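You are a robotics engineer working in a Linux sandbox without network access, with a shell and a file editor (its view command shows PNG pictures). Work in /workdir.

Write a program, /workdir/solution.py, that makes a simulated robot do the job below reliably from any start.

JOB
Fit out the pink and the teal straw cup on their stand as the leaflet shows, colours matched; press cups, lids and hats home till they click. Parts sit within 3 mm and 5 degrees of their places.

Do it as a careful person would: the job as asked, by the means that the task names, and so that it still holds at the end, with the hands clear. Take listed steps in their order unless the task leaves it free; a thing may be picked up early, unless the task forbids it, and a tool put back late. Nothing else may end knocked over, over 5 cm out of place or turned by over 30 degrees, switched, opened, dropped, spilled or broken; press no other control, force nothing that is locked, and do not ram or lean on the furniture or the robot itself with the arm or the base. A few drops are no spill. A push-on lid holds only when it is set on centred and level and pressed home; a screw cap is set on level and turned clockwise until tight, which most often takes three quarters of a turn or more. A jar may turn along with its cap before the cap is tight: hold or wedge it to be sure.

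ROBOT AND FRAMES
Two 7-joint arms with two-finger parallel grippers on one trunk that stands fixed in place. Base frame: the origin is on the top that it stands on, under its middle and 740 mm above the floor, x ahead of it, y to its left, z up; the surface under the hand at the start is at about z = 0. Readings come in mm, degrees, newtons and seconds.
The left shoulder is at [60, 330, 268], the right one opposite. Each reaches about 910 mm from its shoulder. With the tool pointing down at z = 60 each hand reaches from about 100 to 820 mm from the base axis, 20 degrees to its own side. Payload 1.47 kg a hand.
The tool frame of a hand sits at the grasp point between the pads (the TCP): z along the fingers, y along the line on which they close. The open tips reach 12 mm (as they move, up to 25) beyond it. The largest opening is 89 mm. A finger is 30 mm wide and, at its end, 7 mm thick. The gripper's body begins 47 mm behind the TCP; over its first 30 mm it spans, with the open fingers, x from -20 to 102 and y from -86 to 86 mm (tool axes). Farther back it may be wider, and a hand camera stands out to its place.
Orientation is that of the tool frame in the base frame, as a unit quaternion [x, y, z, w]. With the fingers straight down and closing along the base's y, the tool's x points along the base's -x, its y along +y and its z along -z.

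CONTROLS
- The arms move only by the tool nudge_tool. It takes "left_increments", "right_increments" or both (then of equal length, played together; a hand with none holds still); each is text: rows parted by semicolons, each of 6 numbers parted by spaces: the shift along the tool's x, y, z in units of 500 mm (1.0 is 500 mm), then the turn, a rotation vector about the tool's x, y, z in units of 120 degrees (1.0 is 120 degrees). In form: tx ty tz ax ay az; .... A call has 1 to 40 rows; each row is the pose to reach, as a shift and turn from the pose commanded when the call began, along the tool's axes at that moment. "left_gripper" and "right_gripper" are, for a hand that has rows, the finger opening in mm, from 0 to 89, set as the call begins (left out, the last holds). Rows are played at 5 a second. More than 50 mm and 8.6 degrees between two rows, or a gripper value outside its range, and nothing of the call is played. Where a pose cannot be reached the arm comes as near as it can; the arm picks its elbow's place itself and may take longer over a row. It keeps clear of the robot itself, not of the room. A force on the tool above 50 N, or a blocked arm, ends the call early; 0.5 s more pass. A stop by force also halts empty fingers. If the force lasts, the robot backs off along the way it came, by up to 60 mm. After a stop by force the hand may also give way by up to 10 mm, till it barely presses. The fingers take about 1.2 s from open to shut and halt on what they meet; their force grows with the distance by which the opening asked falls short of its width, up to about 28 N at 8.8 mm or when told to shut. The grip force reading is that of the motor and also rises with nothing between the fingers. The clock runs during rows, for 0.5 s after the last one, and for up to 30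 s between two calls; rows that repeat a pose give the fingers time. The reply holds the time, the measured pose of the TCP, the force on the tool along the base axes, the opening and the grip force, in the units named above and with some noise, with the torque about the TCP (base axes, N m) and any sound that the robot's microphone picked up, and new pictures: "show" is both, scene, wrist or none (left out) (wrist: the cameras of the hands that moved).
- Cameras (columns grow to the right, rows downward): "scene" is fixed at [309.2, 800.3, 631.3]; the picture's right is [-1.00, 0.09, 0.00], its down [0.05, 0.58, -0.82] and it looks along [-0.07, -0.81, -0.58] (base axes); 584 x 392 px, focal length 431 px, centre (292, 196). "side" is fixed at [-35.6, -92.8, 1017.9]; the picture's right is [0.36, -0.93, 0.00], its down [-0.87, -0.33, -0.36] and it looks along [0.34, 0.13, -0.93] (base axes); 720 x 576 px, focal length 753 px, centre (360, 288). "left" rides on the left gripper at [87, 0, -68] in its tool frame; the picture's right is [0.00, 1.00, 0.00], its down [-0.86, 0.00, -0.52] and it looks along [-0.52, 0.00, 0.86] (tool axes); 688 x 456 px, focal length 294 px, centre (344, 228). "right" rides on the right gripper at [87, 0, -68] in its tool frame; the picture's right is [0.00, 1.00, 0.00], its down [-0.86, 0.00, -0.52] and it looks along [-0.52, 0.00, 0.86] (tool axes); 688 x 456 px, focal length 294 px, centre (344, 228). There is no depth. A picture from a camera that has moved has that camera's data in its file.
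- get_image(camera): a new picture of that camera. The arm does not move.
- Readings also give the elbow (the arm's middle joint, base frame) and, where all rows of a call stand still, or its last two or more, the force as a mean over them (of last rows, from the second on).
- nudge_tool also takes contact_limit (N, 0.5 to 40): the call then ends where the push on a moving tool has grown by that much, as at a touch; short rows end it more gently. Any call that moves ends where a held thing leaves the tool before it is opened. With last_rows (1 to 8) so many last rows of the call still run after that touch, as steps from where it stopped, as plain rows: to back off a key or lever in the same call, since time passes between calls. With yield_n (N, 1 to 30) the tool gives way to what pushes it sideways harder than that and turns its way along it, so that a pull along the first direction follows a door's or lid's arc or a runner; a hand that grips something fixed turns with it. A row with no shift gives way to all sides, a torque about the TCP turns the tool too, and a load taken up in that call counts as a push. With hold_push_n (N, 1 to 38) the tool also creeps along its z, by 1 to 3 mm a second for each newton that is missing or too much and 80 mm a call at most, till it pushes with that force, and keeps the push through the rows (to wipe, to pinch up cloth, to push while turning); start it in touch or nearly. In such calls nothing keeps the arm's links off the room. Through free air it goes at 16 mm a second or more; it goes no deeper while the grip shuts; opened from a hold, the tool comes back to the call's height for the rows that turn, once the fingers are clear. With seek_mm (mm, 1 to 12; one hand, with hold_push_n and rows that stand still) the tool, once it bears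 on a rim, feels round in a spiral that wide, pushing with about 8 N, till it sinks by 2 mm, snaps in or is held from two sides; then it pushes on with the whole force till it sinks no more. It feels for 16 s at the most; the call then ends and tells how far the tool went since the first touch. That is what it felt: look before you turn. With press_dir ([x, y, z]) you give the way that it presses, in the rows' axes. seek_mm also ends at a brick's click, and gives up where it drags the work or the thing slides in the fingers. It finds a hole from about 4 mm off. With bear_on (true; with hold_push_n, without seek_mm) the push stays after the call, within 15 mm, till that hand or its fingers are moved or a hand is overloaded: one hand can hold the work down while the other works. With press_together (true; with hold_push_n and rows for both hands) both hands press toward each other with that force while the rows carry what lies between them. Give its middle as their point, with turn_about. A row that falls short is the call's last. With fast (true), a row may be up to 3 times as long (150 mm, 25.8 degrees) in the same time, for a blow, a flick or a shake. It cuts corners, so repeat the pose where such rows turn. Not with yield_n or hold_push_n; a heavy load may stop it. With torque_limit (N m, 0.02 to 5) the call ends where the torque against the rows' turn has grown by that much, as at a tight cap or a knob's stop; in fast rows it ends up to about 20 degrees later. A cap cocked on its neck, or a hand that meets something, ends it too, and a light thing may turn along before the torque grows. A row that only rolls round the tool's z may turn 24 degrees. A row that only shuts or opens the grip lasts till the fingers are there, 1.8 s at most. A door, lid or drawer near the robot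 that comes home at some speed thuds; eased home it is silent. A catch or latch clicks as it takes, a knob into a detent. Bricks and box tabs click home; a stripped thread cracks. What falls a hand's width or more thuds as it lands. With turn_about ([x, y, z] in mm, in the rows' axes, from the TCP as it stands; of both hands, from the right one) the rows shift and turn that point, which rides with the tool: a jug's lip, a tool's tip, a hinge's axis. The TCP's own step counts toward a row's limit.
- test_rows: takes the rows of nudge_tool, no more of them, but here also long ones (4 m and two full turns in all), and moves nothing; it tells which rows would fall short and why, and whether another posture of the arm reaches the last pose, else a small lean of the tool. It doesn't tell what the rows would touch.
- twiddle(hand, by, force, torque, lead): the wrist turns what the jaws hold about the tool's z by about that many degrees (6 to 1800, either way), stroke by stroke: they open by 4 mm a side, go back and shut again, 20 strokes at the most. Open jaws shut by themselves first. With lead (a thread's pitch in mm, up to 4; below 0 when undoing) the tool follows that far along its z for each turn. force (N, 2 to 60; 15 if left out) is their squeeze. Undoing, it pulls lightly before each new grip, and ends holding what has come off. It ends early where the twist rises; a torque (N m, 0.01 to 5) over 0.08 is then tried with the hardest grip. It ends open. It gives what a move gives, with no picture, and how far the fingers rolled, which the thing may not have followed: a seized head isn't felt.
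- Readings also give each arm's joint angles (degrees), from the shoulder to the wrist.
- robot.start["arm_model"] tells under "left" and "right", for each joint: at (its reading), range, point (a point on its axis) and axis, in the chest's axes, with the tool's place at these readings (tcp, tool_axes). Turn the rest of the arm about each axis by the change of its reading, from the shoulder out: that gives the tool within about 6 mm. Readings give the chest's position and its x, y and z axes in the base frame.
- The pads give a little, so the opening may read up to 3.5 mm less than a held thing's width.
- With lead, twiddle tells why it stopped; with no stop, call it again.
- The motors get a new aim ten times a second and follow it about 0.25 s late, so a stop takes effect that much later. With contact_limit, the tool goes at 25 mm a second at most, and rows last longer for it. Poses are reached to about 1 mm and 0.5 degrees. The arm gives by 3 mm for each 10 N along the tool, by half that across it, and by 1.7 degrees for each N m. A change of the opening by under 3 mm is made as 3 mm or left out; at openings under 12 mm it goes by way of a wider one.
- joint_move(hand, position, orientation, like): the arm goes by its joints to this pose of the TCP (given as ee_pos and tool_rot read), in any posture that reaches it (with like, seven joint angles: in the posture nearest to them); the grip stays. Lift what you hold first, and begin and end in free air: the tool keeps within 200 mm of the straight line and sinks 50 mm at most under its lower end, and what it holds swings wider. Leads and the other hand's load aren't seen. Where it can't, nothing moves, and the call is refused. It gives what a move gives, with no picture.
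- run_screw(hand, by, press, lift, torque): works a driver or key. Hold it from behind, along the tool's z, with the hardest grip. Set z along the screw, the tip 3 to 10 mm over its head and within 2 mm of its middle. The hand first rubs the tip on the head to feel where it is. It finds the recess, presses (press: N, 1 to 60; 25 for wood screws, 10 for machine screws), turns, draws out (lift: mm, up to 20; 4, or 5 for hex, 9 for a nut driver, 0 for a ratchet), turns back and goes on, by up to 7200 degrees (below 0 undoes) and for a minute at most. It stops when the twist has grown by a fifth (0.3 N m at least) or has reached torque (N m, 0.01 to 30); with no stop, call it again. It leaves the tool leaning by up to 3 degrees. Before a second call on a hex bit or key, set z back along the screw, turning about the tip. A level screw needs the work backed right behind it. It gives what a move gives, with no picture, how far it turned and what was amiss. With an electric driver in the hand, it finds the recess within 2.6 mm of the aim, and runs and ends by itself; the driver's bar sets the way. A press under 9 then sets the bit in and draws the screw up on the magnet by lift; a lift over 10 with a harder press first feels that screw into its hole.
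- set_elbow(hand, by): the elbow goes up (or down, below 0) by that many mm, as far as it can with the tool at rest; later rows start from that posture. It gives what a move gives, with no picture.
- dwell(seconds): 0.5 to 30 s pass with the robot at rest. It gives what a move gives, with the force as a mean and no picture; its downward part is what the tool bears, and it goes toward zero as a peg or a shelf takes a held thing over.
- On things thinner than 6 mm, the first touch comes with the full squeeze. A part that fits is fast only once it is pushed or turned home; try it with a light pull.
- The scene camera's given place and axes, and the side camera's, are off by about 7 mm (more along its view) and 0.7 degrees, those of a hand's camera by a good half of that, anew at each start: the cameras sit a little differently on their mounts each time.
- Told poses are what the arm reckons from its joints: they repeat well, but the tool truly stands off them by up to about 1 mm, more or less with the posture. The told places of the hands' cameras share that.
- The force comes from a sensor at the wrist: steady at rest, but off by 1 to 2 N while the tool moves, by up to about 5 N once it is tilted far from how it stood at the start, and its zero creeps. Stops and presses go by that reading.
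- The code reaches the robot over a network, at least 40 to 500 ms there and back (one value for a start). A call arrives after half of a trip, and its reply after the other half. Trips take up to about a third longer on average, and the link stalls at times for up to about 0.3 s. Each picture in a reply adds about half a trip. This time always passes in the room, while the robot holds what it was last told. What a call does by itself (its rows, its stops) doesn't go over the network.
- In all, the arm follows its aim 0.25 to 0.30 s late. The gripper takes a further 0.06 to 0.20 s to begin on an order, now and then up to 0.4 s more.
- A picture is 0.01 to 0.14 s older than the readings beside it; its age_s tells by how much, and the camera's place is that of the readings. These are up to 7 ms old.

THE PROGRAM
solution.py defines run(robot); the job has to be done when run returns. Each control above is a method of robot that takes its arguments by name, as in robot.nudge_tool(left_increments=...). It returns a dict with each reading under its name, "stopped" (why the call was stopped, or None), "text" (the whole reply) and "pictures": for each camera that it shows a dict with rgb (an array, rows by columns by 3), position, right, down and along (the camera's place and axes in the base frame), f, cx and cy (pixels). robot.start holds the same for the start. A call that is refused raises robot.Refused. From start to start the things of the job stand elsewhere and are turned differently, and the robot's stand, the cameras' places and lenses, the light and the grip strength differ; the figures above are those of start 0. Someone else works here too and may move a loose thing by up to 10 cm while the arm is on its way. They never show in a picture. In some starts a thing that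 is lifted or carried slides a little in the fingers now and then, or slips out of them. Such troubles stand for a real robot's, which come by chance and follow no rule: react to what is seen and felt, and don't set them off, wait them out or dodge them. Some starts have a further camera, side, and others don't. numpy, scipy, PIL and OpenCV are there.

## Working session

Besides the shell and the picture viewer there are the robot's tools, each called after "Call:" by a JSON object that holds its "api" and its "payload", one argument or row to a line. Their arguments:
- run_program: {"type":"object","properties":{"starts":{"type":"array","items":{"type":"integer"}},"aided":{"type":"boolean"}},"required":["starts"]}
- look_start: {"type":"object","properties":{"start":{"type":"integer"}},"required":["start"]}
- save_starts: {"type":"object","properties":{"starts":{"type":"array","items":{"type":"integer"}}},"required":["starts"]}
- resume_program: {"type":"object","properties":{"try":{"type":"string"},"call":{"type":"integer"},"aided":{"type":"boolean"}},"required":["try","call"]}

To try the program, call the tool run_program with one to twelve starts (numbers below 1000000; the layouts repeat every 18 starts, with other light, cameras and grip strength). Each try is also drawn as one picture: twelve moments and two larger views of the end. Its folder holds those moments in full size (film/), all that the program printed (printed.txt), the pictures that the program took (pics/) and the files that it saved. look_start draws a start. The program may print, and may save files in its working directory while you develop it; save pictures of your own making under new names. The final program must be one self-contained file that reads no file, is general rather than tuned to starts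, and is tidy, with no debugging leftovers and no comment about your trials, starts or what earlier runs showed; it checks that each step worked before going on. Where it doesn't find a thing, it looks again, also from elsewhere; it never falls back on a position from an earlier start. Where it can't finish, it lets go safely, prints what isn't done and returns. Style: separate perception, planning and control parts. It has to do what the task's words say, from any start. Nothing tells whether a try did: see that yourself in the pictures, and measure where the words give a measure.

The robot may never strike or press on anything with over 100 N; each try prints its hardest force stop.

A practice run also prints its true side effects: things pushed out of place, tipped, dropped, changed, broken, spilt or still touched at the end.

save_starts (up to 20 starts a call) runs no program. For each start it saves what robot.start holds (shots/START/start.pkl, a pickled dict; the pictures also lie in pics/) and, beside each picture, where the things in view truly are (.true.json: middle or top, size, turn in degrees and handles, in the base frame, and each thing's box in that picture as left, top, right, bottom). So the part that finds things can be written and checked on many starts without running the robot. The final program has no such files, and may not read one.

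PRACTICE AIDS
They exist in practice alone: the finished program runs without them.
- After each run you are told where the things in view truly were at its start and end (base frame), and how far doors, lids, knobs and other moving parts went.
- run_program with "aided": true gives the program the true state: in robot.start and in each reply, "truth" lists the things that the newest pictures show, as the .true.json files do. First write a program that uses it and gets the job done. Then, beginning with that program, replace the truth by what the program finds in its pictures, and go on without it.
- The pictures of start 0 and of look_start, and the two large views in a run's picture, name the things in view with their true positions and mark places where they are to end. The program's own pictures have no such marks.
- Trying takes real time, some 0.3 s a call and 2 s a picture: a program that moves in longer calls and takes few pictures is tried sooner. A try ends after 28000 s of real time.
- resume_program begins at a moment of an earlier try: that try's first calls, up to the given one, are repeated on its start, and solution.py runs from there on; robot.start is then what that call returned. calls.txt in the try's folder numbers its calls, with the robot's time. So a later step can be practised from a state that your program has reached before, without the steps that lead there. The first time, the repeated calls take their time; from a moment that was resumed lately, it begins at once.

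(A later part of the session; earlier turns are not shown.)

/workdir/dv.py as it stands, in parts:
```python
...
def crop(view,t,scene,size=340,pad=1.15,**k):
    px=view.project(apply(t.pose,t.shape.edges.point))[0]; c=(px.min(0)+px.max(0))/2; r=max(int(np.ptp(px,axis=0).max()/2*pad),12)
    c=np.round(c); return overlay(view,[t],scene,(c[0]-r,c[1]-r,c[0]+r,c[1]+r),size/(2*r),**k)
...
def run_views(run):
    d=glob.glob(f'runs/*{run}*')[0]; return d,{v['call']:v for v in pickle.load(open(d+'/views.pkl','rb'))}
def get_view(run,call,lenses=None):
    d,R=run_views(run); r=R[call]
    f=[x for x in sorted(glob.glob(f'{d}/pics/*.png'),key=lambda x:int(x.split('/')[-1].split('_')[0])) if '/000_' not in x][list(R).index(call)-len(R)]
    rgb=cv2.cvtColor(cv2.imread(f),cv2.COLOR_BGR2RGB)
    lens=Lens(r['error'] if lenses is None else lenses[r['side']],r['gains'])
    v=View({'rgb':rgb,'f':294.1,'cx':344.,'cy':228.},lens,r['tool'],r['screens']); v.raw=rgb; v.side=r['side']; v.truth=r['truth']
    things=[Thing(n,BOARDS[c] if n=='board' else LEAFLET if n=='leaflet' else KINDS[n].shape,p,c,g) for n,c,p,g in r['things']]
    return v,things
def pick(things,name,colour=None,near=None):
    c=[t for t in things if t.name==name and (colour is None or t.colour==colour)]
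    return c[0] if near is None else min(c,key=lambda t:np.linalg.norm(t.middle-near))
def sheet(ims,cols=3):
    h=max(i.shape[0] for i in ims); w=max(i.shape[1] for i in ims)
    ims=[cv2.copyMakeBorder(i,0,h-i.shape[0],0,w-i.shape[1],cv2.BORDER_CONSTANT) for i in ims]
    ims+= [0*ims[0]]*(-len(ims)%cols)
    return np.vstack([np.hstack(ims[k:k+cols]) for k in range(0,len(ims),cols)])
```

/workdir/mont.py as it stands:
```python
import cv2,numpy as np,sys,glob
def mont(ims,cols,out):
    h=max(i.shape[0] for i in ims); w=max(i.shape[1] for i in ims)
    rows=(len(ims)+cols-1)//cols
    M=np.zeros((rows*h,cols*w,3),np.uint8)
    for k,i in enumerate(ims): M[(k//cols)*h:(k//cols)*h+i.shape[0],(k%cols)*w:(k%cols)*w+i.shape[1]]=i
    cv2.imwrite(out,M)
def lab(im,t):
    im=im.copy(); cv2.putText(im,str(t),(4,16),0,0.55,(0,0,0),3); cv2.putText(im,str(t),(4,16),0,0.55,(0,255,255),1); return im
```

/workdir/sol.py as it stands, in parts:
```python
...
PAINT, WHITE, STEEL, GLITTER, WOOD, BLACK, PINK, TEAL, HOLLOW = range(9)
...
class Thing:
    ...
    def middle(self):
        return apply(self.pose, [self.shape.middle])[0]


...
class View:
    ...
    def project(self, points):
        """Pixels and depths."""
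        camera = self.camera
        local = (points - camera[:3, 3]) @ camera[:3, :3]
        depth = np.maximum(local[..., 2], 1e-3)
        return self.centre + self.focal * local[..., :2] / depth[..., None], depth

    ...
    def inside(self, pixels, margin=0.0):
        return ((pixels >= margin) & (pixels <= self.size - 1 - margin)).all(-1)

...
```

```bash
cd /workdir && cat src/45_search.py src/47_tracking.py; cat dv.py
```

```text
# =====================================================================================
# Perception: finding things
# =====================================================================================

LEAST_SUPPORT = 0.28


def ramp(values, zero, one):
    return np.clip((values - zero) / (one - zero), 0, 1)


def material_maps(view):
    """For each material, how surely each pixel shows it."""
    rgb = view.rgb
    light, pale = rgb.mean(2), rgb.min(2)
    tint = rgb @ TINT / (light + 15)
    neutral = ramp((rgb.max(2) - pale) / (light + 15), 0.32, 0.18)
    ground = cv2.morphologyEx(pale, cv2.MORPH_OPEN, np.ones((19, 19), np.uint8))
    return {PINK: ramp(tint, 0.12, 0.28), TEAL: ramp(tint, -0.1, -0.24),
            WHITE: neutral * ramp((pale - ground) / (ground + 20), 0.12, 0.3),
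            WOOD: ramp((rgb[..., 0] - rgb[..., 2]) / (light + 15), 0.25, 0.42)
            * ramp(np.abs(tint), 0.2, 0.1),
            STEEL: neutral * ramp(light / np.median(light), 0.75, 0.55)}


def covered(view, solids, grow=2):
    """The pixels that these solids, each given with its pose, cover."""
    mask = np.zeros(view.size[::-1], np.uint8)
    for solid, pose in solids:
        pixels, depth = view.project(apply(pose, solid.skin))
        for band in range(len(pixels) - 1):
            corners = pixels[band:band + 2][depth[band:band + 2] > 20]
            if len(corners) > 2:
                cv2.fillConvexPoly(mask, cv2.convexHull(np.round(corners).astype(np.int32)), 1)
    return cv2.dilate(mask, np.ones((2 * grow + 1,) * 2, np.uint8)) > 0


def robot_mask(view):
    mask = np.zeros(view.size[::-1], np.uint8)
    pixels, depth = view.project(view.screens[:, :3])
    radii = (view.screens[:, 3] + 2.5) * view.focal / depth
    for pixel, radius in zip(pixels[depth > 20], radii[depth > 20]):
        cv2.circle(mask, np.round(pixel).astype(int), int(radius * 1.15), 1, -1)
    return mask > 0


class Hull:
    """For cells of the room over the table, how well the views agree on a material there.
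    What the known things cover in a picture counts neither for nor against."""

    CELL = np.array([2.5, 2.5, 4.0])

    def __init__(self, views, known, low=(90, -640), high=(640, 680)):
        self.views, self.known = views, known
        self.low = np.array([*low, 2.0])
        self.counts = np.ceil((np.array([*high, 176.0]) - self.low) / self.CELL).astype(int)
        self.maps = [material_maps(view) for view in views]
        self.volumes = {}

    def volume(self, materials):
        """Indexed by z, y and x."""
        if materials not in self.volumes:
            sums = np.zeros((*self.counts[::-1], 2), np.float32)
            solids = [(solid, thing.pose) for thing in self.known for solid in thing.shape.solids
                      if not (thing.name == 'board' or thing.name == 'stand'
                              and solid.materials[0] == WHITE and materials != (WHITE,))]
            for view, maps in zip(self.views, self.maps):
                clear = ~(robot_mask(view) | covered(view, solids))
                layers = np.dstack([np.max([maps[each] for each in materials], 0) * clear, clear])
                for level, sheet in enumerate(sums):
                    sheet += self.laid_out(view, layers.astype(np.float32), level)
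            share = sums[..., 0] / (sums[..., 1] + 1e-3)
            self.volumes[materials] = share ** 2 * ramp(sums[..., 1], -0.6, min(len(self.views), 2.5))
        return self.volumes[materials]

    def laid_out(self, view, image, level):
        camera = view.camera
        plane = np.array([X * self.CELL[0], Y * self.CELL[1],
                          self.low + Z * level * self.CELL[2] - camera[:3, 3]]).T
        lens = np.array([[view.focal, 0, view.centre[0]], [0, view.focal, view.centre[1]], Z])
        mapping = lens @ camera[:3, :3].T @ plane
        sheet = cv2.warpPerspective(image, mapping, self.counts[:2],
                                    flags=cv2.INTER_LINEAR | cv2.WARP_INVERSE_MAP)
        depth = mapping[2, 0] * np.arange(self.counts[0]) + mapping[2, 2]
        return sheet * (depth + mapping[2, 1] * np.arange(self.counts[1])[:, None] > 40)[..., None]

    def match(self, template, pose, stride):
        """The best places for a template that stands at this pose over the origin: scores, poses."""
        steps = np.array([1, self.counts[0], self.counts[0] * self.counts[1]])
        cells = [np.round((apply(pose, points) - Z * self.low[2]) / self.CELL).astype(int)
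                 for _, _, points in template]
        for part in cells:
            part[:, 2] = np.clip(part[:, 2], 0, self.counts[2] - 1)
        volume = self.volume(template[0][0])
        places = []
        for x, y, z in cells[0][:3]:
            rows, columns = np.nonzero(volume[z] > 0.1)
            places.append((columns - x) // stride * stride + (rows - y) // stride * stride * steps[1])
        places = np.unique(np.concatenate(places))
        scores = sum(weight * self.volume(materials).take(places[:, None] + part @ steps,
                                                          mode='clip').mean(1)
                     for (materials, weight, _), part in zip(template, cells))
        found = []
        spots = np.c_[places % steps[1], places // steps[1], 0 * places] * self.CELL + self.low * [1, 1, 0]
        while len(found) < 3 and len(places) and scores.max() > 0.08:
            best = scores.argmax()
            found.append((scores[best], moved(pose, spots[best])))
            scores[np.linalg.norm(spots - spots[best], axis=1) < 15] = 0
        return found


@lru_cache(maxsize=None)
def template_of(kind, tilt, colour):
    """Sets of points in and beside a thing at rest: (materials, weight, points) for each."""
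    shape, lean = kind.shape, turn(X, tilt)
    random = np.random.default_rng(0)
    near = shape.edges.point[random.integers(len(shape.edges.point), size=15000)]
    points = np.vstack([random.uniform(shape.low - 8, shape.high + 8, (15000, 3)),
                        near + random.normal(0, 3, near.shape)])
    points = points[np.sort(np.unique(np.floor(points / 1.5), axis=0, return_index=True)[1])]
    points = random.permutation(points)
    distances = shape.distance(points)
    inside, beside = points[distances < -0.3], points[(distances > 3) & (distances < 7)]
    shadow = cKDTree(apply(lean, points[distances < 0])[:, :2])
    standing = apply(lean, beside)
    beside = beside[(shadow.query(standing[:, :2])[0] > 3.5)
                    & (standing[:, 2] > np.median(apply(lean, inside)[:, 2]) - 3)][:60]
    made = shape.edges.materials[cKDTree(shape.edges.point).query(inside)[1], 0]
    if kind.name == 'stand':
        within = points[(distances > 3) & (np.hypot(np.abs(points[:, 0]) - SEAT_OFFSETS[TEAL], points[:, 1]) < 26)
                        & (np.abs(points[:, 2] - 21) < 4)]
        return ([((each,), 0.5, inside[made == each][:40]) for each in (PINK, TEAL)]
                + [((PINK, TEAL), -1.0, within[:40])])
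    if kind.name == 'board':
        rim = inside[(np.abs(inside[:, :2]).max(1) > 108) & (inside[:, 2] < BOARD_TOP)]
        outside = random.uniform(-140, 140, (600, 3)) * [1, 1, 0] + Z * BOARD_TOP
        return [((WOOD,), 1.0, rim[:70]),
                ((WOOD,), -1.0, outside[np.abs(outside).max(1) > 128][:70])]
    if kind.name == 'charm':
        return [((WHITE,), 1.0, inside[:60]), ((WHITE,), -0.7, beside)]
    if kind.name == 'cup' and tilt == 0:
        mouth = points[(np.hypot(*points.T[:2]) < 22) & (np.abs(points[:, 2] - 112) < 4)]
        around = points[(np.abs(np.hypot(*points.T[:2]) - 30) < 2) & (points[:, 2] > 108)]
        return [((colour,), 0.4, mouth[:30] * [0.5, 0.5, 1] - Z * random.uniform(25, 70, (30, 1))),
                ((STEEL, WHITE), 1.0, mouth[:50]), ((STEEL, WHITE), -0.7, around[:50])]
    if kind.name == 'cup':
        return [((colour,), 1.0, inside[inside[:, 2] < 95][:80] * [0.85, 0.85, 1]),
                ((colour,), -0.7, beside), ((colour,), -0.3, inside[inside[:, 2] > 100][:20])]
    if kind.name == 'hat':
        return [((colour,), 0.6, inside[(made == PAINT) & (inside[:, 2] > 8)][:40]),
                ((colour, WHITE, STEEL), 0.5, inside[:50]), ((WHITE,), 0.6, inside[made == WHITE][:40]),
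                ((colour, WHITE), -1.0, beside)]
    return [((colour,), 1.0, inside[made == PAINT][:70]), ((colour,), -1.0, beside)]


def rest_poses(kind, tilt, height):
    """The poses over the origin at which a thing rests with this tilt."""
    lean = turn(X, tilt)
    points = apply(lean, kind.shape.edges.point)
    middle = (points.min(0) + points.max(0)) / 2
    period = 360 if tilt % 180 else kind.period
    step = np.clip(np.degrees(5.0 / np.abs(points - middle)[:, :2].max()), 3, 20)
    count = max(1, int(np.ceil(period / step)))
    return (turn(Z, np.arange(count) * period / count)
            @ shift(-middle[0], -middle[1], height - points[:, 2].min()) @ lean)


def views_of(point, views, count):
    """The nearest views that show a point."""
    showing = [view for view in views if view.inside(view.project(point[None])[0], 10)[0]]
    return sorted(showing, key=lambda view: np.linalg.norm(view.camera[:3, 3] - point))[:count]


def likely_poses(kind, colour, hull, tilt, height, count):
    """The poses at one kind of rest that agree best with the hull, unlike one another."""
    template = template_of(kind, tilt, colour)
    stride = 2 if kind.name in ('board', 'cup') else 1
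    matches = sorted((match for pose in rest_poses(kind, tilt, height)
                      for match in hull.match(template, pose, stride)), key=lambda match: -match[0])
    chosen, middle = [], [kind.shape.middle]
    for score, pose in matches:
        alike = sum(np.linalg.norm(apply(other, middle) - apply(pose, middle)) < 15
                    and degrees_between(other[:3, 2], pose[:3, 2]) < 30 for other in chosen)
        if alike < (3 if kind.name == 'charm' else 1) and score > 0.5 * matches[0][0]:
            chosen.append(pose)
        if len(chosen) == count:
            break
    return chosen


def candidates(kind, colour, hull):
    """Things of a kind whose edges the pictures bear out: a list of (merit, thing)."""
    offers = []
    for tilt, height in kind.rests:
        for pose in likely_poses(kind, colour, hull, tilt, height, 9 if kind.name == 'charm' else 3):
            thing = Thing(kind.name, kind.shape, pose, colour)
            views = views_of(thing.middle, hull.views, 5)
            if not views:
                continue
            lean = 1 if (kind.name, tilt) == ('straw', 0) else 5
            found = fit([belief(thing, 4, 2, lean, 10, pivot=kind.shape.middle)], views, hull.known, (5, 3.5, 2.5, 1.5))[0]
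            if found.support > LEAST_SUPPORT and found.count > 25:
                upside_down = 0.85 if tilt == 180 else 1.0
                offers.append((upside_down * found.support * (found.count / len(views)) ** 0.3, thing))
    return offers


def recognise(wanted, hull):
    """Finds things, given as (name, colour), that might be taken for one another."""
    offers = [(merit, want, thing) for want in set(wanted)
              for merit, thing in candidates(KINDS[want[0]], want[1], hull)]
    found, wanted = [], list(wanted)
    for _, want, thing in sorted(offers, key=lambda offer: -offer[0]):
        if want in wanted and not any(
                overlap(thing, other) for other in found + hull.known):
            found.append(thing)
            wanted.remove(want)
    return found


def overlap(first, second):
    """Whether two things run too far into each other for both to be where they seem."""
    depths = second.distance(apply(first.pose, first.shape.surface(4.0)))
    same_place = np.linalg.norm(first.middle - second.middle) < 14
    return np.mean(depths < -3) > 0.15 or same_place or (
        second.name not in ('board', 'stand') and np.mean(depths < 1.5) > 0.3)


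def find_leaflet(views):
    """The leaflet is the leaning sheet whose outline has the pale side within."""
    pale = [np.where(robot_mask(view), np.nan, np.log(view.rgb.min(2) + 10)) for view in views]

    def brighter_within(poses, points, inward):
        steps = []
        for view, image in zip(views, pale):
            outside, inside = (cv2.remap(image, view.project(apply(poses, points + side * inward))[0]
                                         .astype(np.float32), None, cv2.INTER_LINEAR,
                                         borderValue=np.nan) for side in (-4.0, 3.0))
            paper = inside > np.nanmedian(image) - 0.1
            steps.append(np.clip(inside - outside, -0.1, 0.2 * paper))
        return (np.nansum(steps, 0) / (np.isfinite(steps).sum(0) + 0.5)).sum(1)

    foot = np.linspace((0, -205, 0), (0, 205, 0), 24)
    sides = [np.linspace((10, y, 0), (290, y, 0), 16) for y in (-210, 210)]
    poses = np.array([shift(x, y) @ lean for lean in turn(Z, np.arange(-24, 25)) @ turn(Y, -LEAFLET_LEAN)
                      for x in range(390, 620, 3) for y in range(-300, 301, 100)])
    poses = poses[np.argsort(-brighter_within(poses, foot, X))[:60]]
    poses = np.vstack([poses @ shift(y=aside) for aside in range(-90, 91, 4)])
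    scores = (brighter_within(poses, foot, X) + brighter_within(poses, sides[0], Y)
              + brighter_within(poses, sides[1], -Y))
    leaflet = Thing('leaflet', LEAFLET, poses[scores.argmax()])
    return leaflet if scores.max() > 2.5 else None


def calibrate_on_fingers(view):
    """Finds where a hand's camera sits from how it sees that hand's open fingers."""
    own = copy(view)
    own.screens = view.screens[:0]
    tips = Thing('fingers', OPEN_FINGER_TIPS, view.tool)
    contour = contour_of(tips, own, [tips])
    offsets = np.array(list(product(np.arange(-12, 12.1, 1.2), np.arange(-12, 12.1, 1.2),
                                    range(-15, 22, 3))))
    points = apply(view.tool, contour.points) - (offsets @ view.camera[:3, :3].T)[:, None]
    pixels = view.project(points)[0].astype(np.float32)
    light = np.minimum(cv2.GaussianBlur(view.rgb.max(2), (0, 0), 1.5), 100)
    outside, inside = (cv2.remap(light, pixels + side * contour.across.astype(np.float32), None,
                                 cv2.INTER_LINEAR, borderMode=cv2.BORDER_REPLICATE)
                       for side in (-3, 3))
    view.lens.error = view.lens.error @ shift(*offsets[(outside - inside).mean(1).argmax()])
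    held_fast = replace(belief(tips, 0.05, 0.1, 0.05, 0.05), views=[own])
    fit([held_fast], [], (), (5, 4, 3, 2, 2), [view.lens])
    return held_fast


def calibrate(things, views, finger_beliefs):
    """Fits the things and the lenses together. Stand and boards lie flat on the table."""
    beliefs = [belief(thing, 3, 1.5, 1 if thing.name == 'straw' else 4, 5) for thing in things]
    for each, thing in zip(beliefs, things):
        each.views = views_of(thing.middle, views, 8)
        if thing.name in ('stand', 'board'):
            each.pose = shift(*thing.pose[:2, 3]) @ turn(Z, heading(thing.pose))
            each.firmness = belief(thing, 5, 0.4, 0.05, 3).firmness
    fit(beliefs + finger_beliefs, views, (), (7, 5, 3.5, 2.5, 1.5, 1.5),
        list(dict.fromkeys(view.lens for view in views)))


def seat_board(board, things):
    """Gives a board the model of its side, turned so that its straw and charm are on their holders."""
    def misfit(option):
        holders = apply(option.pose, [solid.centre for solid in option.shape.solids[2:]])
        return sum(min([60.0] + [np.linalg.norm((thing.middle - holder)[:2])
                                 for thing in things if thing.name == name])
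                   for name, holder in zip(('straw', 'charm'), holders)) + abs(heading(option.pose)) / 20

    options = [Thing('board', shape, board.pose @ quarter, colour)
               for colour, shape in BOARDS.items() for quarter in turn(Z, np.arange(4) * 90)]
    return min(options, key=misfit)


def seat_straw(straw, boards):
    """A straw is hard to place from above; one that stands by a holder stands in it."""
    for board in boards:
        holder = board.pose @ shift(*board.shape.solids[2].centre[:2], BOARD_TOP)
        if np.linalg.norm(straw.middle - apply(holder, [STRAW.middle])[0]) < 20:
            straw.pose = holder


SEARCH_ROUNDS = [('board',), ('cup', 'handles', 'boot', 'lid'), ('straw', 'hat', 'charm')]


def find_parts(wanted, views, known):
    """Looks for the wanted (name, colour) pairs, the large things first."""
    found = []
    for names in SEARCH_ROUNDS:
        in_round = [want for want in wanted if want[0] in names]
        if in_round:
            found += recognise(in_round, Hull(views, known + found))
    return found


def find_stand(views, known):
    """Each view is tried alone, since the lenses are not yet known well enough to pair them."""
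    offers = [offer for view in views
              for offer in candidates(KINDS['stand'], None, Hull([view], known))]
    return max(offers, key=lambda offer: offer[0])[1] if offers else None


# =====================================================================================
# Perception: keeping track of things
# =====================================================================================

FIRM_SUPPORT, GOOD_SUPPORT = 0.3, 0.42


def steady(thing):
    """A thing that seems to rest nearly on an end or on its side does so exactly."""
    axis, centre = thing.pose[:3, 2], shift(*thing.shape.middle)
    for rest in (Z, -Z, unit(axis * [1, 1, 0])):
        if thing.name != 'straw' and degrees_between(axis, rest) < 3:
            thing.pose = aligned(thing.pose @ centre, rest) @ inverse(centre)


def resting_belief(thing):
    if thing.name in ('stand', 'board'):
        return belief(thing, 3, 0.3, 0.05, 2)
    upright = abs(thing.pose[2, 2]) > 0.999
    yaw = 0.1 if upright and not KINDS[thing.name].period else 6
    return belief(thing, 3, 0.3 if upright else 0.8, 0.15 if upright else 2, yaw,
                  pivot=thing.shape.middle)


def still_there(thing, views, things, least=FIRM_SUPPORT):
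    """Whether the views show a thing about where it was, None if they cannot tell.
    If they show it well, its pose is brought up to date."""
    views = views_of(thing.middle, views, 3)
    if not views:
        return None
    others, trial = [each for each in things if each is not thing], replace(thing)
    found = fit([resting_belief(trial)], views, others)[0]
    if found.refutes(GOOD_SUPPORT):
        trial = replace(thing)
        found = fit_widely(resting_belief(trial), ring_of(5), views, others)
    note('still', thing, trial, found)  #DEV
    if found.count < ENOUGH_EDGES:
        return None
    if found.support > FIRM_SUPPORT:
        thing.pose = trial.pose
    return not found.refutes(least)


def pad_contact(grip, pinch):
    """The point of a held part that lies between the middles of the pads."""
    middle = apply(inverse(grip), [(0, 0, tip_depth(pinch.width) - 12)])[0]
    return np.array([pinch.x, 0, np.clip(middle[2], pinch.bottom, pinch.top)])


def held_belief(part, tool, pinch):
    """The pads fix a held part across themselves; along them it may have slid and turned."""
    return belief(part, (2, 0.5), 2, (0.7, 3), 0.7, tool[:3, :3], pad_contact(part.grip, pinch),
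                  spin=3 if KINDS[part.name].period else 0)


def follow_slide(part, tool, pinch, views, things):
    """Finds a held part in the fingers, also if it has slid there; its fit."""
    others, trial = [each for each in things if each is not part], replace(part)
    pivot = tool @ shift(*apply(part.grip, [pad_contact(part.grip, pinch)])[0])
    lean = min(11, 400 / part.shape.reach)
    for leans in ((0,), (-lean, lean), lean * np.array([-4, -3, -2, 0, 2, 3, 4])):
        motions = [pivot @ shift(aside, 0, deeper) @ turn(Y, degrees) @ inverse(pivot)
                   for aside, deeper, degrees in product((-6, 0, 6), (-6, 0, 6, 12), leans)]
        found = fit_widely(held_belief(trial, tool, pinch), motions, views, others)
        if found.support > 0.55:
            break
    note('held', _tw(part.pose, trial.pose), found, _true(trial))  #DEV
    if found.support > FIRM_SUPPORT:
        part.pose, part.grip = trial.pose, inverse(tool) @ trial.pose
    return found


def stack_beliefs(stack):
    """Beliefs in the things that carry the next part. stack maps names to the stand and to the
    parts fitted on one of its seats."""
    beliefs = [belief(stack['stand'], 1.5, 0.3, 0.05, 1)]
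    column = [stack[name] for name in ('boot', 'cup', 'lid') if name in stack]
    if column:
        beliefs.append(replace(belief(column[0], 1.5, 0.3, 0.1, 0.1), riders=column[1:]))
    if 'straw' in stack:
        beliefs.append(belief(stack['straw'], 1.0, 0.3, 1.5, 0.1,
                              pivot=(0, 0, KINDS['straw'].entry - 8)))
    return beliefs


def follow_stack(stack, views, things):
    """Finds the fitted parts again, which have some play, and aligns the views with them."""
    square_up(stack)
    for expected in stack_beliefs(stack)[1:]:
        fit_widely(expected, ring_of(2.2), views, things)
    fit(stack_beliefs(stack), views, things, keep_shifts=True)


def see_together(part, tool, pinch, stack, views, things):
    """Finds a held part and the stack under it; whether the views bear both out."""
    follow_stack(stack, views, things)
    follow_slide(part, tool, pinch, views, things)
    before = part.pose  #DEV
    fits = fit([held_belief(part, tool, pinch), *stack_beliefs(stack)], views, things, (3, 2, 1.5))
    note_lineup(part, before, stack, fits)  #DEV
    part.grip = inverse(tool) @ part.pose
    return not any(each.refutes(0.25) for each in fits)


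def square_up(stack):
    """Puts the fitted parts at the heights, and on the axes, that their fits allow."""
    stand = stack['stand']
    stand.pose = shift(*stand.pose[:2, 3]) @ turn(Z, heading(stand.pose))
    for name, part in stack.items():
        kind = KINDS[name]
        if name in ('cup', 'lid'):
            part.pose = moved(part.pose, stack[kind.mate].pose[:3, 3] - part.pose[:3, 3])
        if name not in ('straw', 'hat'):
            part.pose = aligned(part.pose, Z)
        if kind.mate:
            part.pose = moved(part.pose, Z * (STAND_TOP + kind.seat - part.pose[2, 3]))
"""dev helpers"""
import pickle,cv2,numpy as np,time
import sol as M
from sol import *
from mont import *
KN={'boot':'BOOT','cup':'CUP','ring':'HANDLES','lid':'LID','straw':'STRAW','charm':'CHARM','hat':'HAT','stand':'STAND'}
def load(path):
    st,log=pickle.load(open(path,'rb')); L={'left':Lens(),'right':Lens()}; V=[];T=[]
    for l in log:
        p=l[2]; C=pose_of(Rotation.from_matrix(np.array([p['right'],p['down'],p['along']]).T).as_matrix(),p['position'])
        tool=l[4] if len(l)>4 else C@inverse(CAMERA_MOUNT)
        v=View(p,L[l[0]],tool,carried(tool,finger_spheres(l[1]))); v.raw=p['rgb']; v.side=l[0]; V.append(v)
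        for t in l[3] or []:
            if not any(o['name']==t['name'] and np.linalg.norm(np.subtract(o['centre'],t['centre']))<30 for o in T): T.append(t)
    return st,V,T,L
def from_truth(t):
    k=t['name'].split()[-1]
    if k not in KN: return None
    sh=getattr(M,KN[k]); col=PINK if 'pink' in t['name'] else TEAL if 'teal' in t['name'] else None
    P=shift(*t['centre'])@turn(Z,t['yaw'])@turn(Y,t['tilt'])@shift(*-sh.middle)
    return Thing({'ring':'handles'}.get(k,k),sh,P,col)
def overlay(view,things,scene=None,box=None,zoom=4,edges=True,reach=2):
    im=cv2.cvtColor(view.raw if hasattr(view,'raw') else np.clip(view.rgb,0,255).astype(np.uint8),cv2.COLOR_RGB2BGR)
    if box is None: box=(0,0,im.shape[1],im.shape[0])
    x0,y0,x1,y1=[int(round(b)) for b in box]
    A=np.array([[zoom,0,-x0*zoom+(zoom-1)/2],[0,zoom,-y0*zoom+(zoom-1)/2]],float)
    out=cv2.warpAffine(im,A,(int((x1-x0)*zoom),int((y1-y0)*zoom)),flags=cv2.INTER_CUBIC)
    for t in things:
        c=contour_of(t,view,scene or things)
        if not len(c.points): continue
        px=view.project(apply(t.pose,c.points))[0]; f,cl=find_edges(c,reach)
        for p,q,w in zip(px,f,cl):
            P=A@np.r_[p,1]; Q=A@np.r_[q,1]
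            if edges and w>0.2: cv2.line(out,tuple((P*16).astype(int)),tuple((Q*16).astype(int)),(0,0,255),1,cv2.LINE_AA,4)
            cv2.circle(out,tuple((P*16).astype(int)),int(16*(0.9 if zoom>=2 else 0.5)),(0,255,255) if w>0.2 else (255,80,0),-1,cv2.LINE_AA,4)
    return out
def crop(view,t,scene,size=340,pad=1.15,**k):
    px=view.project(apply(t.pose,t.shape.edges.point))[0]; c=(px.min(0)+px.max(0))/2; r=max(int(np.ptp(px,axis=0).max()/2*pad),12)
    c=np.round(c); return overlay(view,[t],scene,(c[0]-r,c[1]-r,c[0]+r,c[1]+r),size/(2*r),**k)
def tw(a,b): return (twist_between(a,b)*[1,1,1,57.3,57.3,57.3]).round(2)
np.set_printoptions(suppress=True,linewidth=160)

def start_views(st,L):
    T={h:pose_of(Rotation.from_quat(st[h+"_tool_rot"]).as_matrix(),st[h+"_ee_pos"]) for h in L}
    return [View(st["pictures"][h],L[h],T[h],carried(T[h],finger_spheres(88.8))) for h in ("left","right")]
    return [View(st['pictures'][h],L[h],pose_of(Rotation.from_quat(st[h+'_tool_rot']).as_matrix(),st[h+'_ee_pos']),88.8) for h in ('left','right')]

import glob
def run_views(run):
    d=glob.glob(f'runs/*{run}*')[0]; return d,{v['call']:v for v in pickle.load(open(d+'/views.pkl','rb'))}
def get_view(run,call,lenses=None):
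    d,R=run_views(run); r=R[call]
    f=[x for x in sorted(glob.glob(f'{d}/pics/*.png'),key=lambda x:int(x.split('/')[-1].split('_')[0])) if '/000_' not in x][list(R).index(call)-len(R)]
    rgb=cv2.cvtColor(cv2.imread(f),cv2.COLOR_BGR2RGB)
    lens=Lens(r['error'] if lenses is None else lenses[r['side']],r['gains'])
    v=View({'rgb':rgb,'f':294.1,'cx':344.,'cy':228.},lens,r['tool'],r['screens']); v.raw=rgb; v.side=r['side']; v.truth=r['truth']
    things=[Thing(n,BOARDS[c] if n=='board' else LEAFLET if n=='leaflet' else KINDS[n].shape,p,c,g) for n,c,p,g in r['things']]
    return v,things
def pick(things,name,colour=None,near=None):
    c=[t for t in things if t.name==name and (colour is None or t.colour==colour)]
    return c[0] if near is None else min(c,key=lambda t:np.linalg.norm(t.middle-near))
def sheet(ims,cols=3):
    h=max(i.shape[0] for i in ims); w=max(i.shape[1] for i in ims)
    ims=[cv2.copyMakeBorder(i,0,h-i.shape[0],0,w-i.shape[1],cv2.BORDER_CONSTANT) for i in ims]
    ims+= [0*ims[0]]*(-len(ims)%cols)
    return np.vstack([np.hstack(ims[k:k+cols]) for k in range(0,len(ims),cols)])
```

```bash
cd /workdir && cat > t.py <<'E'
from dv import *
d,R=run_views('016_start116'); calls=[c for c in R if 100<=c<=157]; print(calls)
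ims=[]
for c in calls[-9:]:
    v,th=get_view('016_start116',c)
    v2,th2=get_view('016_start116',max(c,126))
    cup=pick(th2,'cup',PINK)
    if not v.inside(v.project(cup.middle[None])[0])[0]: continue
    ims.append(crop(v,cup,th2,400,1.3))
cv2.imwrite('v/a.png',sheet(ims,4))
E
python3 t.py
```

```text
[105, 109, 113, 116, 119, 122, 126, 130, 148, 154, 156]
```

View /workdir/v/a.png

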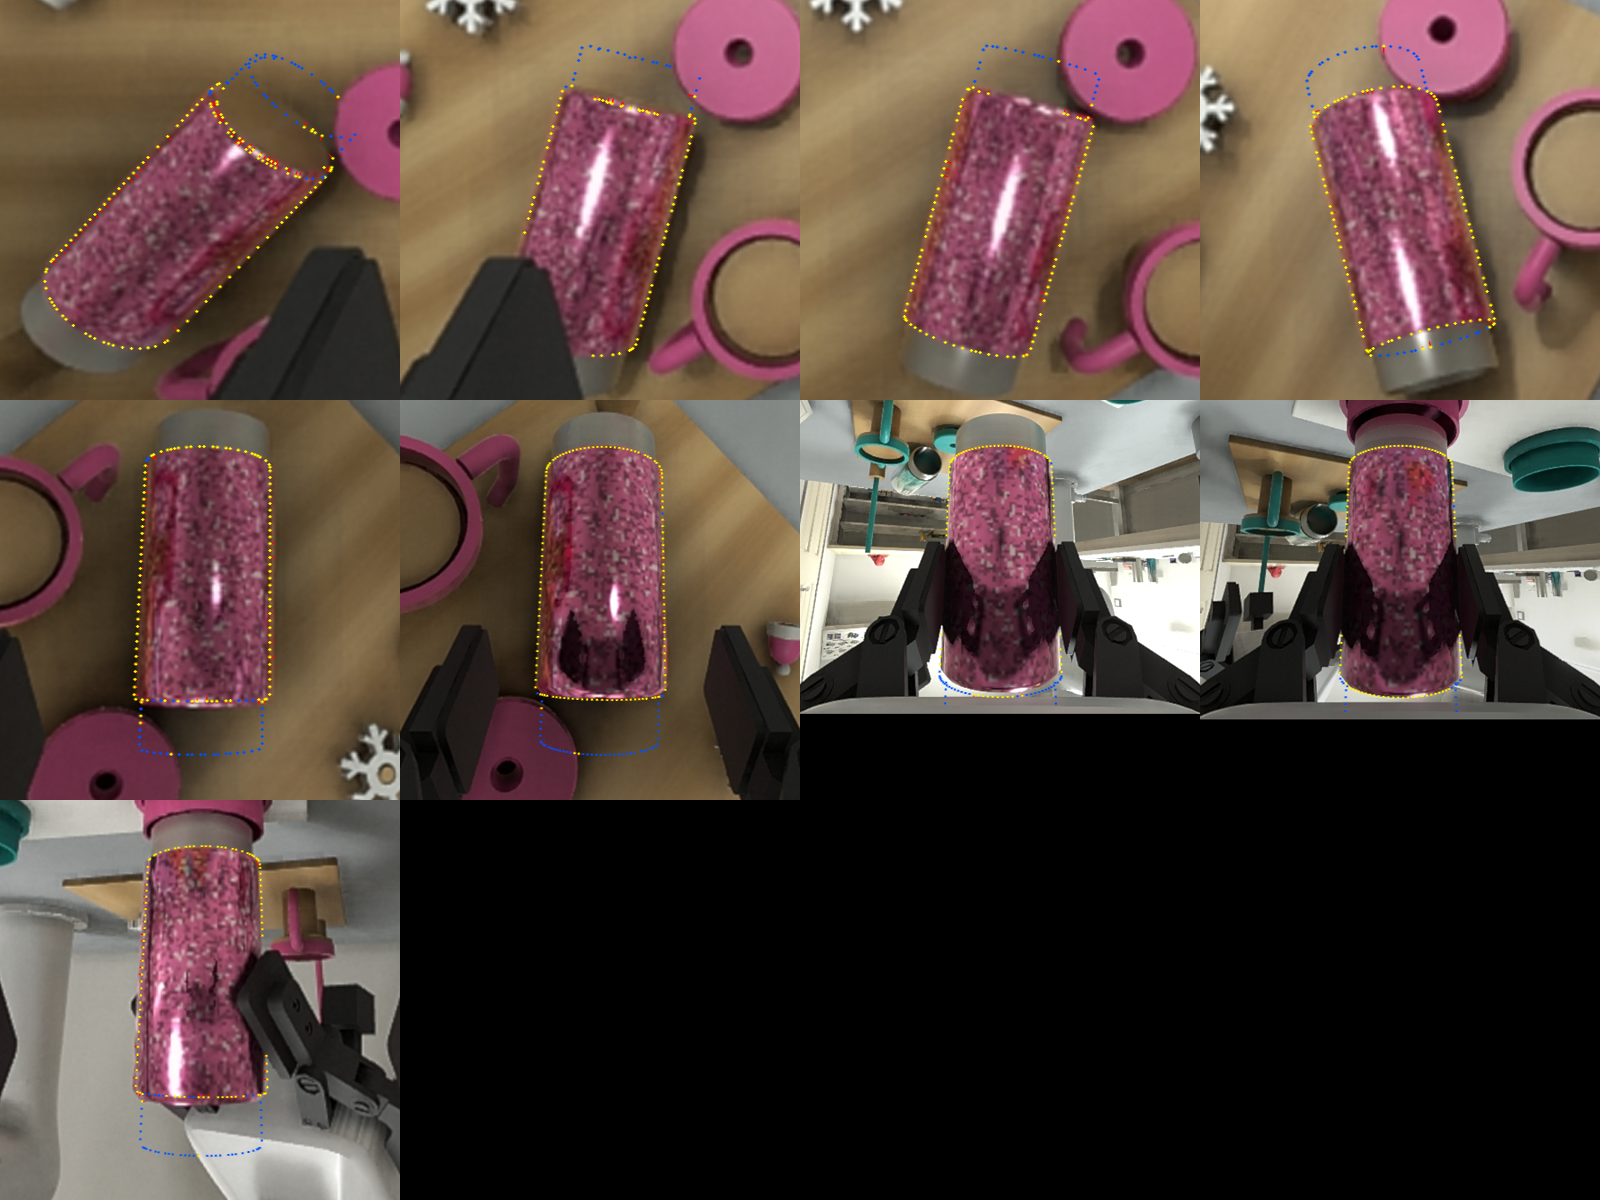

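```bash
cd /workdir && sed -n '/^#647 ===/,/^#700 ===/p' runs/016_start122/dev.txt | cut -c1-200; cat > t.py <<'E'
from dv import *
d,R=run_views('016_start122'); calls=[c for c in R if 647<=c<=700]; print(calls)
ims=[]
for c in calls:
    v,th=get_view('016_start122',c)
    v2,th2=get_view('016_start122',calls[0])
    cup=pick(th2,'hat',PINK)
    if not v.inside(v.project(cup.middle[None])[0])[0]: continue
    ims.append(crop(v,cup,th2,300,2))
cv2.imwrite('v/a.png',sheet(ims[:10],5))
E
python3 t.py
```

```text
#647 === GRASP <hatp [332.7, -395.2, 14.6] t107.1 h167>  cost 6.2 w19 open37 lean 32/75 grip [8.0, -0.0, 21.8] cpu 357
#651 still <hatp [332.7, -395.2, 14.6] t107.1 h167> <hatp [332.8, -394.2, 14.5] t106.4 h167> [0.58/42]
#655 still <hatp [332.8, -394.2, 14.5] t106.4 h167> <hatp [332.8, -394.2, 14.5] t106.4 h167> [0.00/0]
#673 still <stand [226.5, -33.9, 12.5] t0.0 h-21> <stand [226.4, -34.0, 12.2] t0.0 h-21> [0.50/978]
#673 still <hatp [332.8, -394.2, 14.5] t106.4 h167> <hatp [332.9, -395.0, 14.5] t107.3 h167> [0.59/130]
#673 still <hatt [200.0, 296.5, 21.3] t0.0 h5> <hatt [198.7, 300.2, 21.4] t0.0 h5> [0.37/41]
#673 search []
#673 TROUBLE Mishap('the hat is not where it was')
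#673 === GRASP <hatp [332.9, -395.0, 14.5] t107.3 h167>  cost 6.3 w19 open37 lean 32/75 grip [8.0, -0.0, 21.8] cpu 361
#676 still <hatp [332.9, -395.0, 14.5] t107.3 h167> <hatp [332.6, -394.7, 14.4] t106.6 h167> [0.61/45]
#680 still <hatp [332.6, -394.7, 14.4] t106.6 h167> <hatp [332.6, -394.7, 14.4] t106.6 h167> [0.00/0]
#699 still <stand [226.4, -34.0, 12.2] t0.0 h-21> <stand [226.7, -34.5, 12.2] t0.0 h-21> [0.60/1003]
#699 still <hatp [332.6, -394.7, 14.4] t106.6 h167> <hatp [332.6, -396.1, 14.6] t108.3 h162> [0.58/135]
#699 still <hatt [198.7, 300.2, 21.4] t0.0 h5> <hatt [199.8, 299.1, 21.3] t0.0 h5> [0.34/191]
#699 search []
#699 TROUBLE Mishap('the hat is not where it was')
#700 === GRASP <hatp [332.6, -396.1, 14.6] t108.3 h161>  cost 6.4 w19 open37 lean 33/75 grip [8.0, -0.0, 21.8] cpu 366
[651, 655, 660, 664, 667, 670, 673, 676, 680, 685, 688, 691, 694, 699]
```

View /workdir/v/a.png

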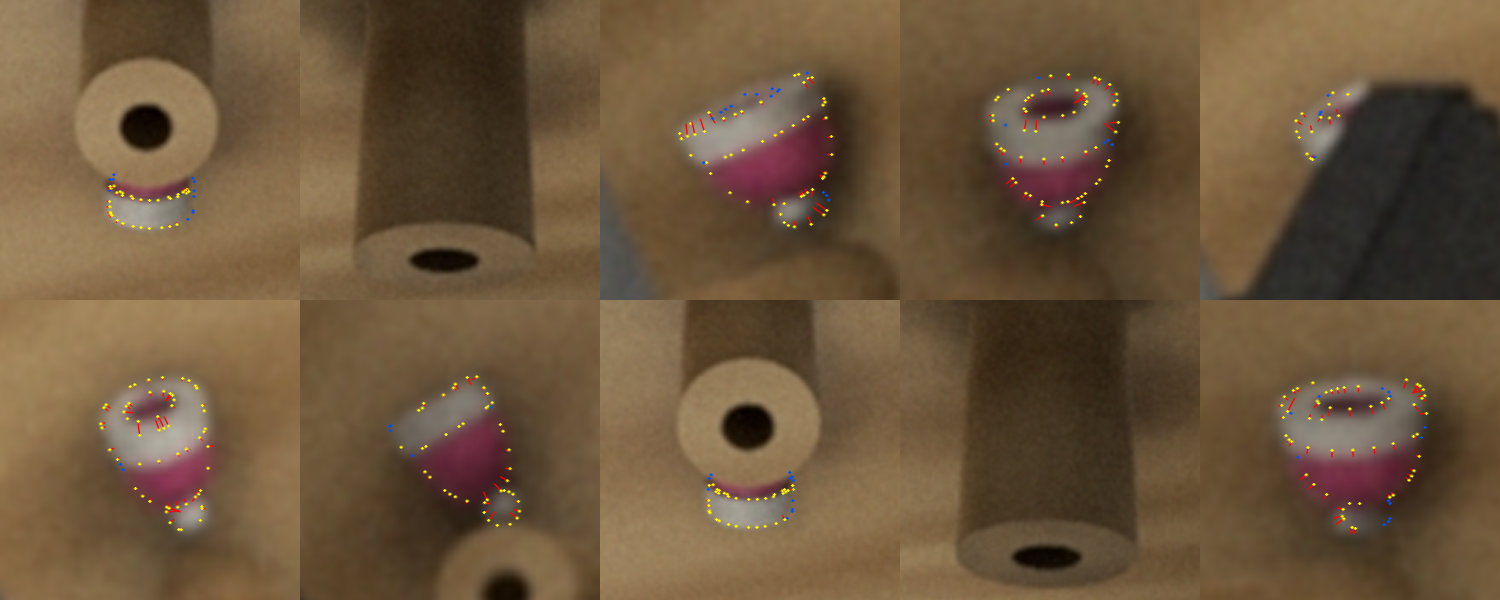

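```bash
cd /workdir && sed -n '/^#354 ===/,$p' runs/016_start114/dev.txt | grep -vE ' still | held ' | cut -c1-230; sed -n '/^#479 ===/,$p' runs/016_start122/dev.txt | grep -E 'lineup|result' | cut -c1-230;  sed -n '/^#450 ===/,$p' runs/016_start113/dev.txt | grep -E 'lineup|result' | cut -c1-230
```

```text
#354 === GRASP <strawp [418.7, -360.4, 90.0] t0.3 h0>  cost 2.3 w8 open26 lean 0/0 grip [0.0, 0.0, 157.9] cpu 172
#384 lineup <strawp [393.2, -59.7, 247.1] t0.3 h26> true [394.0, -60.0, 247.0] t0 y-63.0 [0.75/188] [0.66/548] [0.61/405] <lidp [393.7, -60.6, 136.7] t0.1 h41> true [394.0, -61.0, 136.0] t0 y160.0
#387 felt 0.4
#393 result <strawp [393.9, -60.7, 112.1] t0.1 h26> true [394.0, -61.0, 113.0] t0 y-62.0 off [0.45, -0.12, -1.05, -0.03, -0.14, -0.0] [0.60/117]
#394 === GRASP <strawt [382.5, 384.7, 90.1] t0.1 h0>  cost 2.7 w8 open26 lean 0/0 grip [0.0, 0.0, 157.9] cpu 180
#421 lineup <strawt [259.7, -50.6, 246.8] t0.6 h-49> true [259.0, -51.0, 247.0] t0 y-135.0 [0.48/190] [0.68/635] [0.53/446] <lidt [259.1, -49.9, 136.1] t0.1 h-34> true [259.0, -50.0, 136.0] t0 y-119.0
#424 felt 0.2
#430 result <strawt [258.6, -50.3, 111.5] t0.5 h-49> true [259.0, -50.0, 113.0] t0 y-135.0 off [-0.3, -0.1, -1.33, 0.02, 0.38, -0.0] [0.40/124]
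#432 === GRASP <charm [236.9, -268.8, 21.1] t0.1 h30>  cost 9.7 w37.9 open56 lean 8/8 grip [0.5, -0.0, 25.0] cpu 207
#452 REFUSED joint_move it found no way there; nothing moved
#454 REFUSED joint_move it found no way there; nothing moved
#466 lineup <charm [393.5, -60.5, 217.8] t1.2 h-64> true [394.0, -61.0, 217.0] t0 y176.0 [0.47/295] [0.63/532] [0.56/491] [0.50/120] <strawp [394.6, -60.5, 112.2] t0.6 h26> true [394.0, -61.0, 113.0] t0 y-62.0
#469 felt 3.2
#472 pushed 3.2 False
#478 result <charm [394.2, -60.4, 149.7] t0.5 h-65> true [394.0, -61.0, 149.0] t0 y176.0 off [0.16, -0.04, 0.25, -0.38, -0.24, -0.32] [0.57/434]
#480 === GRASP <charm [210.7, 279.6, 20.8] t0.1 h35>  cost 10.7 w37.9 open56 lean 8/8 grip [-0.5, 0.0, 25.0] cpu 241
#497 REFUSED joint_move it found no way there; nothing moved
#499 REFUSED joint_move it found no way there; nothing moved
#511 lineup <charm [259.1, -50.7, 218.3] t1.2 h-124> true [259.0, -51.0, 217.0] t0 y116.0 [0.55/302] [0.63/519] [0.51/421] [0.26/90] <strawt [259.3, -52.0, 112.8] t1.4 h-49> true [259.0, -50.0, 113.0] t0 y-135.0
#514 felt 50.5
#520 lineup <charm [260.0, -51.0, 217.4] t0.2 h-124> true [260.0, -51.0, 217.0] t2 y116.0 [0.57/300] [0.63/514] [0.51/423] [0.25/88] <strawt [259.3, -53.4, 112.9] t2.2 h-49> true [259.0, -50.0, 113.0] t0 y-135.0
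#523 felt 50.1
#527 felt 50.4
#531 felt 50.5
#535 felt 50.4
#539 felt 50.2
#543 felt 1.9
#549 result <charm [259.7, -51.7, 149.7] t0.5 h-124> true [260.0, -52.0, 149.0] t0 y116.0 off [-0.03, 0.81, 0.36, 0.42, -0.21, 0.44] [0.59/425]
#550 === GRASP <hatp [404.8, -314.1, 14.6] t106.1 h-70>  cost 8.2 w19 open37 lean 31/75 grip [-5.0, -0.0, 22.8] cpu 260
#577 lineup <hatp [394.4, -60.8, 226.0] t1.2 h116> true [394.0, -62.0, 225.0] t1 y-44.0 [0.51/153] [0.66/318] [0.54/323] [0.60/94] <strawp [394.4, -60.4, 113.0] t0.6 h26> true [394.0, -61.0, 113.0] t0 y-63.0
#580 felt 0.9
#583 pushed 0.5 True
#589 result <hatp [393.8, -59.9, 200.0] t0.5 h116> true [394.0, -61.0, 199.0] t0 y-44.0 off [-0.1, 1.03, 0.92, -1.23, 0.13, -0.0] [0.64/199]
#593 === GRASP <hatt [396.7, 332.0, 14.3] t106.6 h-104>  cost 6.5 w19 open37 lean 47/60 grip [8.3, 0.0, 23.5] cpu 277
#616 lineup <hatt [261.6, -51.6, 228.2] t0.5 h-139> true [261.0, -52.0, 228.0] t1 y63.0 [0.57/136] [0.73/528] [0.49/249] [0.26/62] <strawt [259.9, -50.5, 112.8] t2.0 h-49> true [259.0, -50.0, 113.0] t3 y-140.0
#619 felt 1.2
#622 pushed -0.0 True
#628 result <hatt [261.3, -53.5, 199.1] t2.5 h-139> true [261.0, -54.0, 199.0] t3 y63.0 off [-0.71, -0.41, 0.03, 0.45, -0.14, -0.0] [0.47/168]
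#630 END cpu 287
#506 lineup <strawp [165.1, -8.7, 248.0] t0.2 h84> true [165.0, -9.0, 247.0] t0 y-3.0 [0.68/189] [0.58/601] [0.53/448] <lidp [164.5, -9.2, 136.7] t0.2 h129> true [164.0, -9.0, 136.0] t0 y108.0
#515 result <strawp [164.4, -10.0, 112.0] t0.2 h84> true [164.0, -10.0, 113.0] t0 y-3.0 off [0.22, -0.51, -1.03, -0.24, -0.09, 0.0] [0.59/118]
#551 lineup <strawt [291.7, -58.3, 240.4] t0.4 h-66> true [292.0, -56.0, 247.0] t0 y-155.0 [0.39/194] [0.53/757] [0.42/424] <lidt [289.8, -58.1, 136.7] t0.1 h-171> true [290.0, -58.0, 136.0] t0 y-171.0
#560 result <strawt [289.7, -58.5, 110.9] t0.4 h-66> true [290.0, -58.0, 113.0] t0 y-148.0 off [0.0, -0.64, -2.1, 0.27, 0.25, -0.0] [0.40/114]
#592 lineup <charm [164.4, -10.6, 217.9] t1.0 h39> true [164.0, -11.0, 217.0] t0 y-81.0 [0.50/177] [0.55/329] [0.60/422] [0.57/128] <strawp [165.1, -9.3, 112.3] t0.1 h84> true [164.0, -10.0, 113.0] t0 y-3.0
#601 result <charm [164.5, -9.5, 149.7] t0.7 h40> true [164.0, -10.0, 149.0] t0 y-80.0 off [-0.02, -0.1, 0.21, -0.13, 0.69, 0.33] [0.53/450]
#635 lineup <charm [289.2, -59.9, 218.8] t1.8 h-80> true [289.0, -60.0, 218.0] t0 y159.0 [0.41/329] [0.61/630] [0.47/449] [0.35/84] <strawt [288.6, -58.0, 113.0] t1.0 h-66> true [290.0, -58.0, 113.0] t0 y-148.0
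#644 result <charm [289.0, -57.7, 150.4] t0.1 h-81> true [289.0, -57.0, 149.0] t0 y159.0 off [0.1, -0.69, 0.9, -0.01, -0.11, -0.22] [0.59/393]
#477 lineup <strawp [380.2, 171.3, 247.4] t0.3 h88> true [381.0, 171.0, 247.0] t0 y-7.0 [0.74/192] [0.65/647] [0.59/404] <lidp [380.3, 171.0, 136.7] t0.0 h-17> true [381.0, 170.0, 136.0] t0 y159.0
#486 result <strawp [380.7, 171.2, 112.5] t0.4 h88> true [381.0, 171.0, 113.0] t0 y-7.0 off [-0.06, 0.28, -0.81, 0.24, -0.16, 0.0] [0.58/125]
#517 lineup <strawt [376.3, 34.4, 247.7] t0.8 h-62> true [376.0, 34.0, 247.0] t0 y-151.0 [0.46/187] [0.68/724] [0.48/437] <lidt [375.9, 35.0, 136.7] t0.3 h28> true [376.0, 35.0, 136.0] t0 y-55.0
#526 result <strawt [376.8, 35.2, 111.3] t0.3 h-62> true [376.0, 34.0, 113.0] t0 y-151.0 off [1.09, 0.41, -1.73, -0.08, -0.04, -0.0] [0.41/111]
#554 lineup <charm [380.1, 171.9, 217.4] t0.4 h-31> true [380.0, 171.0, 217.0] t0 y-151.0 [0.59/304] [0.65/586] [0.57/498] [0.53/119] <strawp [380.3, 170.5, 112.7] t1.0 h88> true [381.0, 171.0, 113.0] t0 y-7.0
#563 result <charm [381.3, 171.4, 149.8] t0.2 h-32> true [381.0, 171.0, 149.0] t0 y-152.0 off [0.5, -0.12, 0.33, 0.15, 0.1, -0.29] [0.57/421]
```

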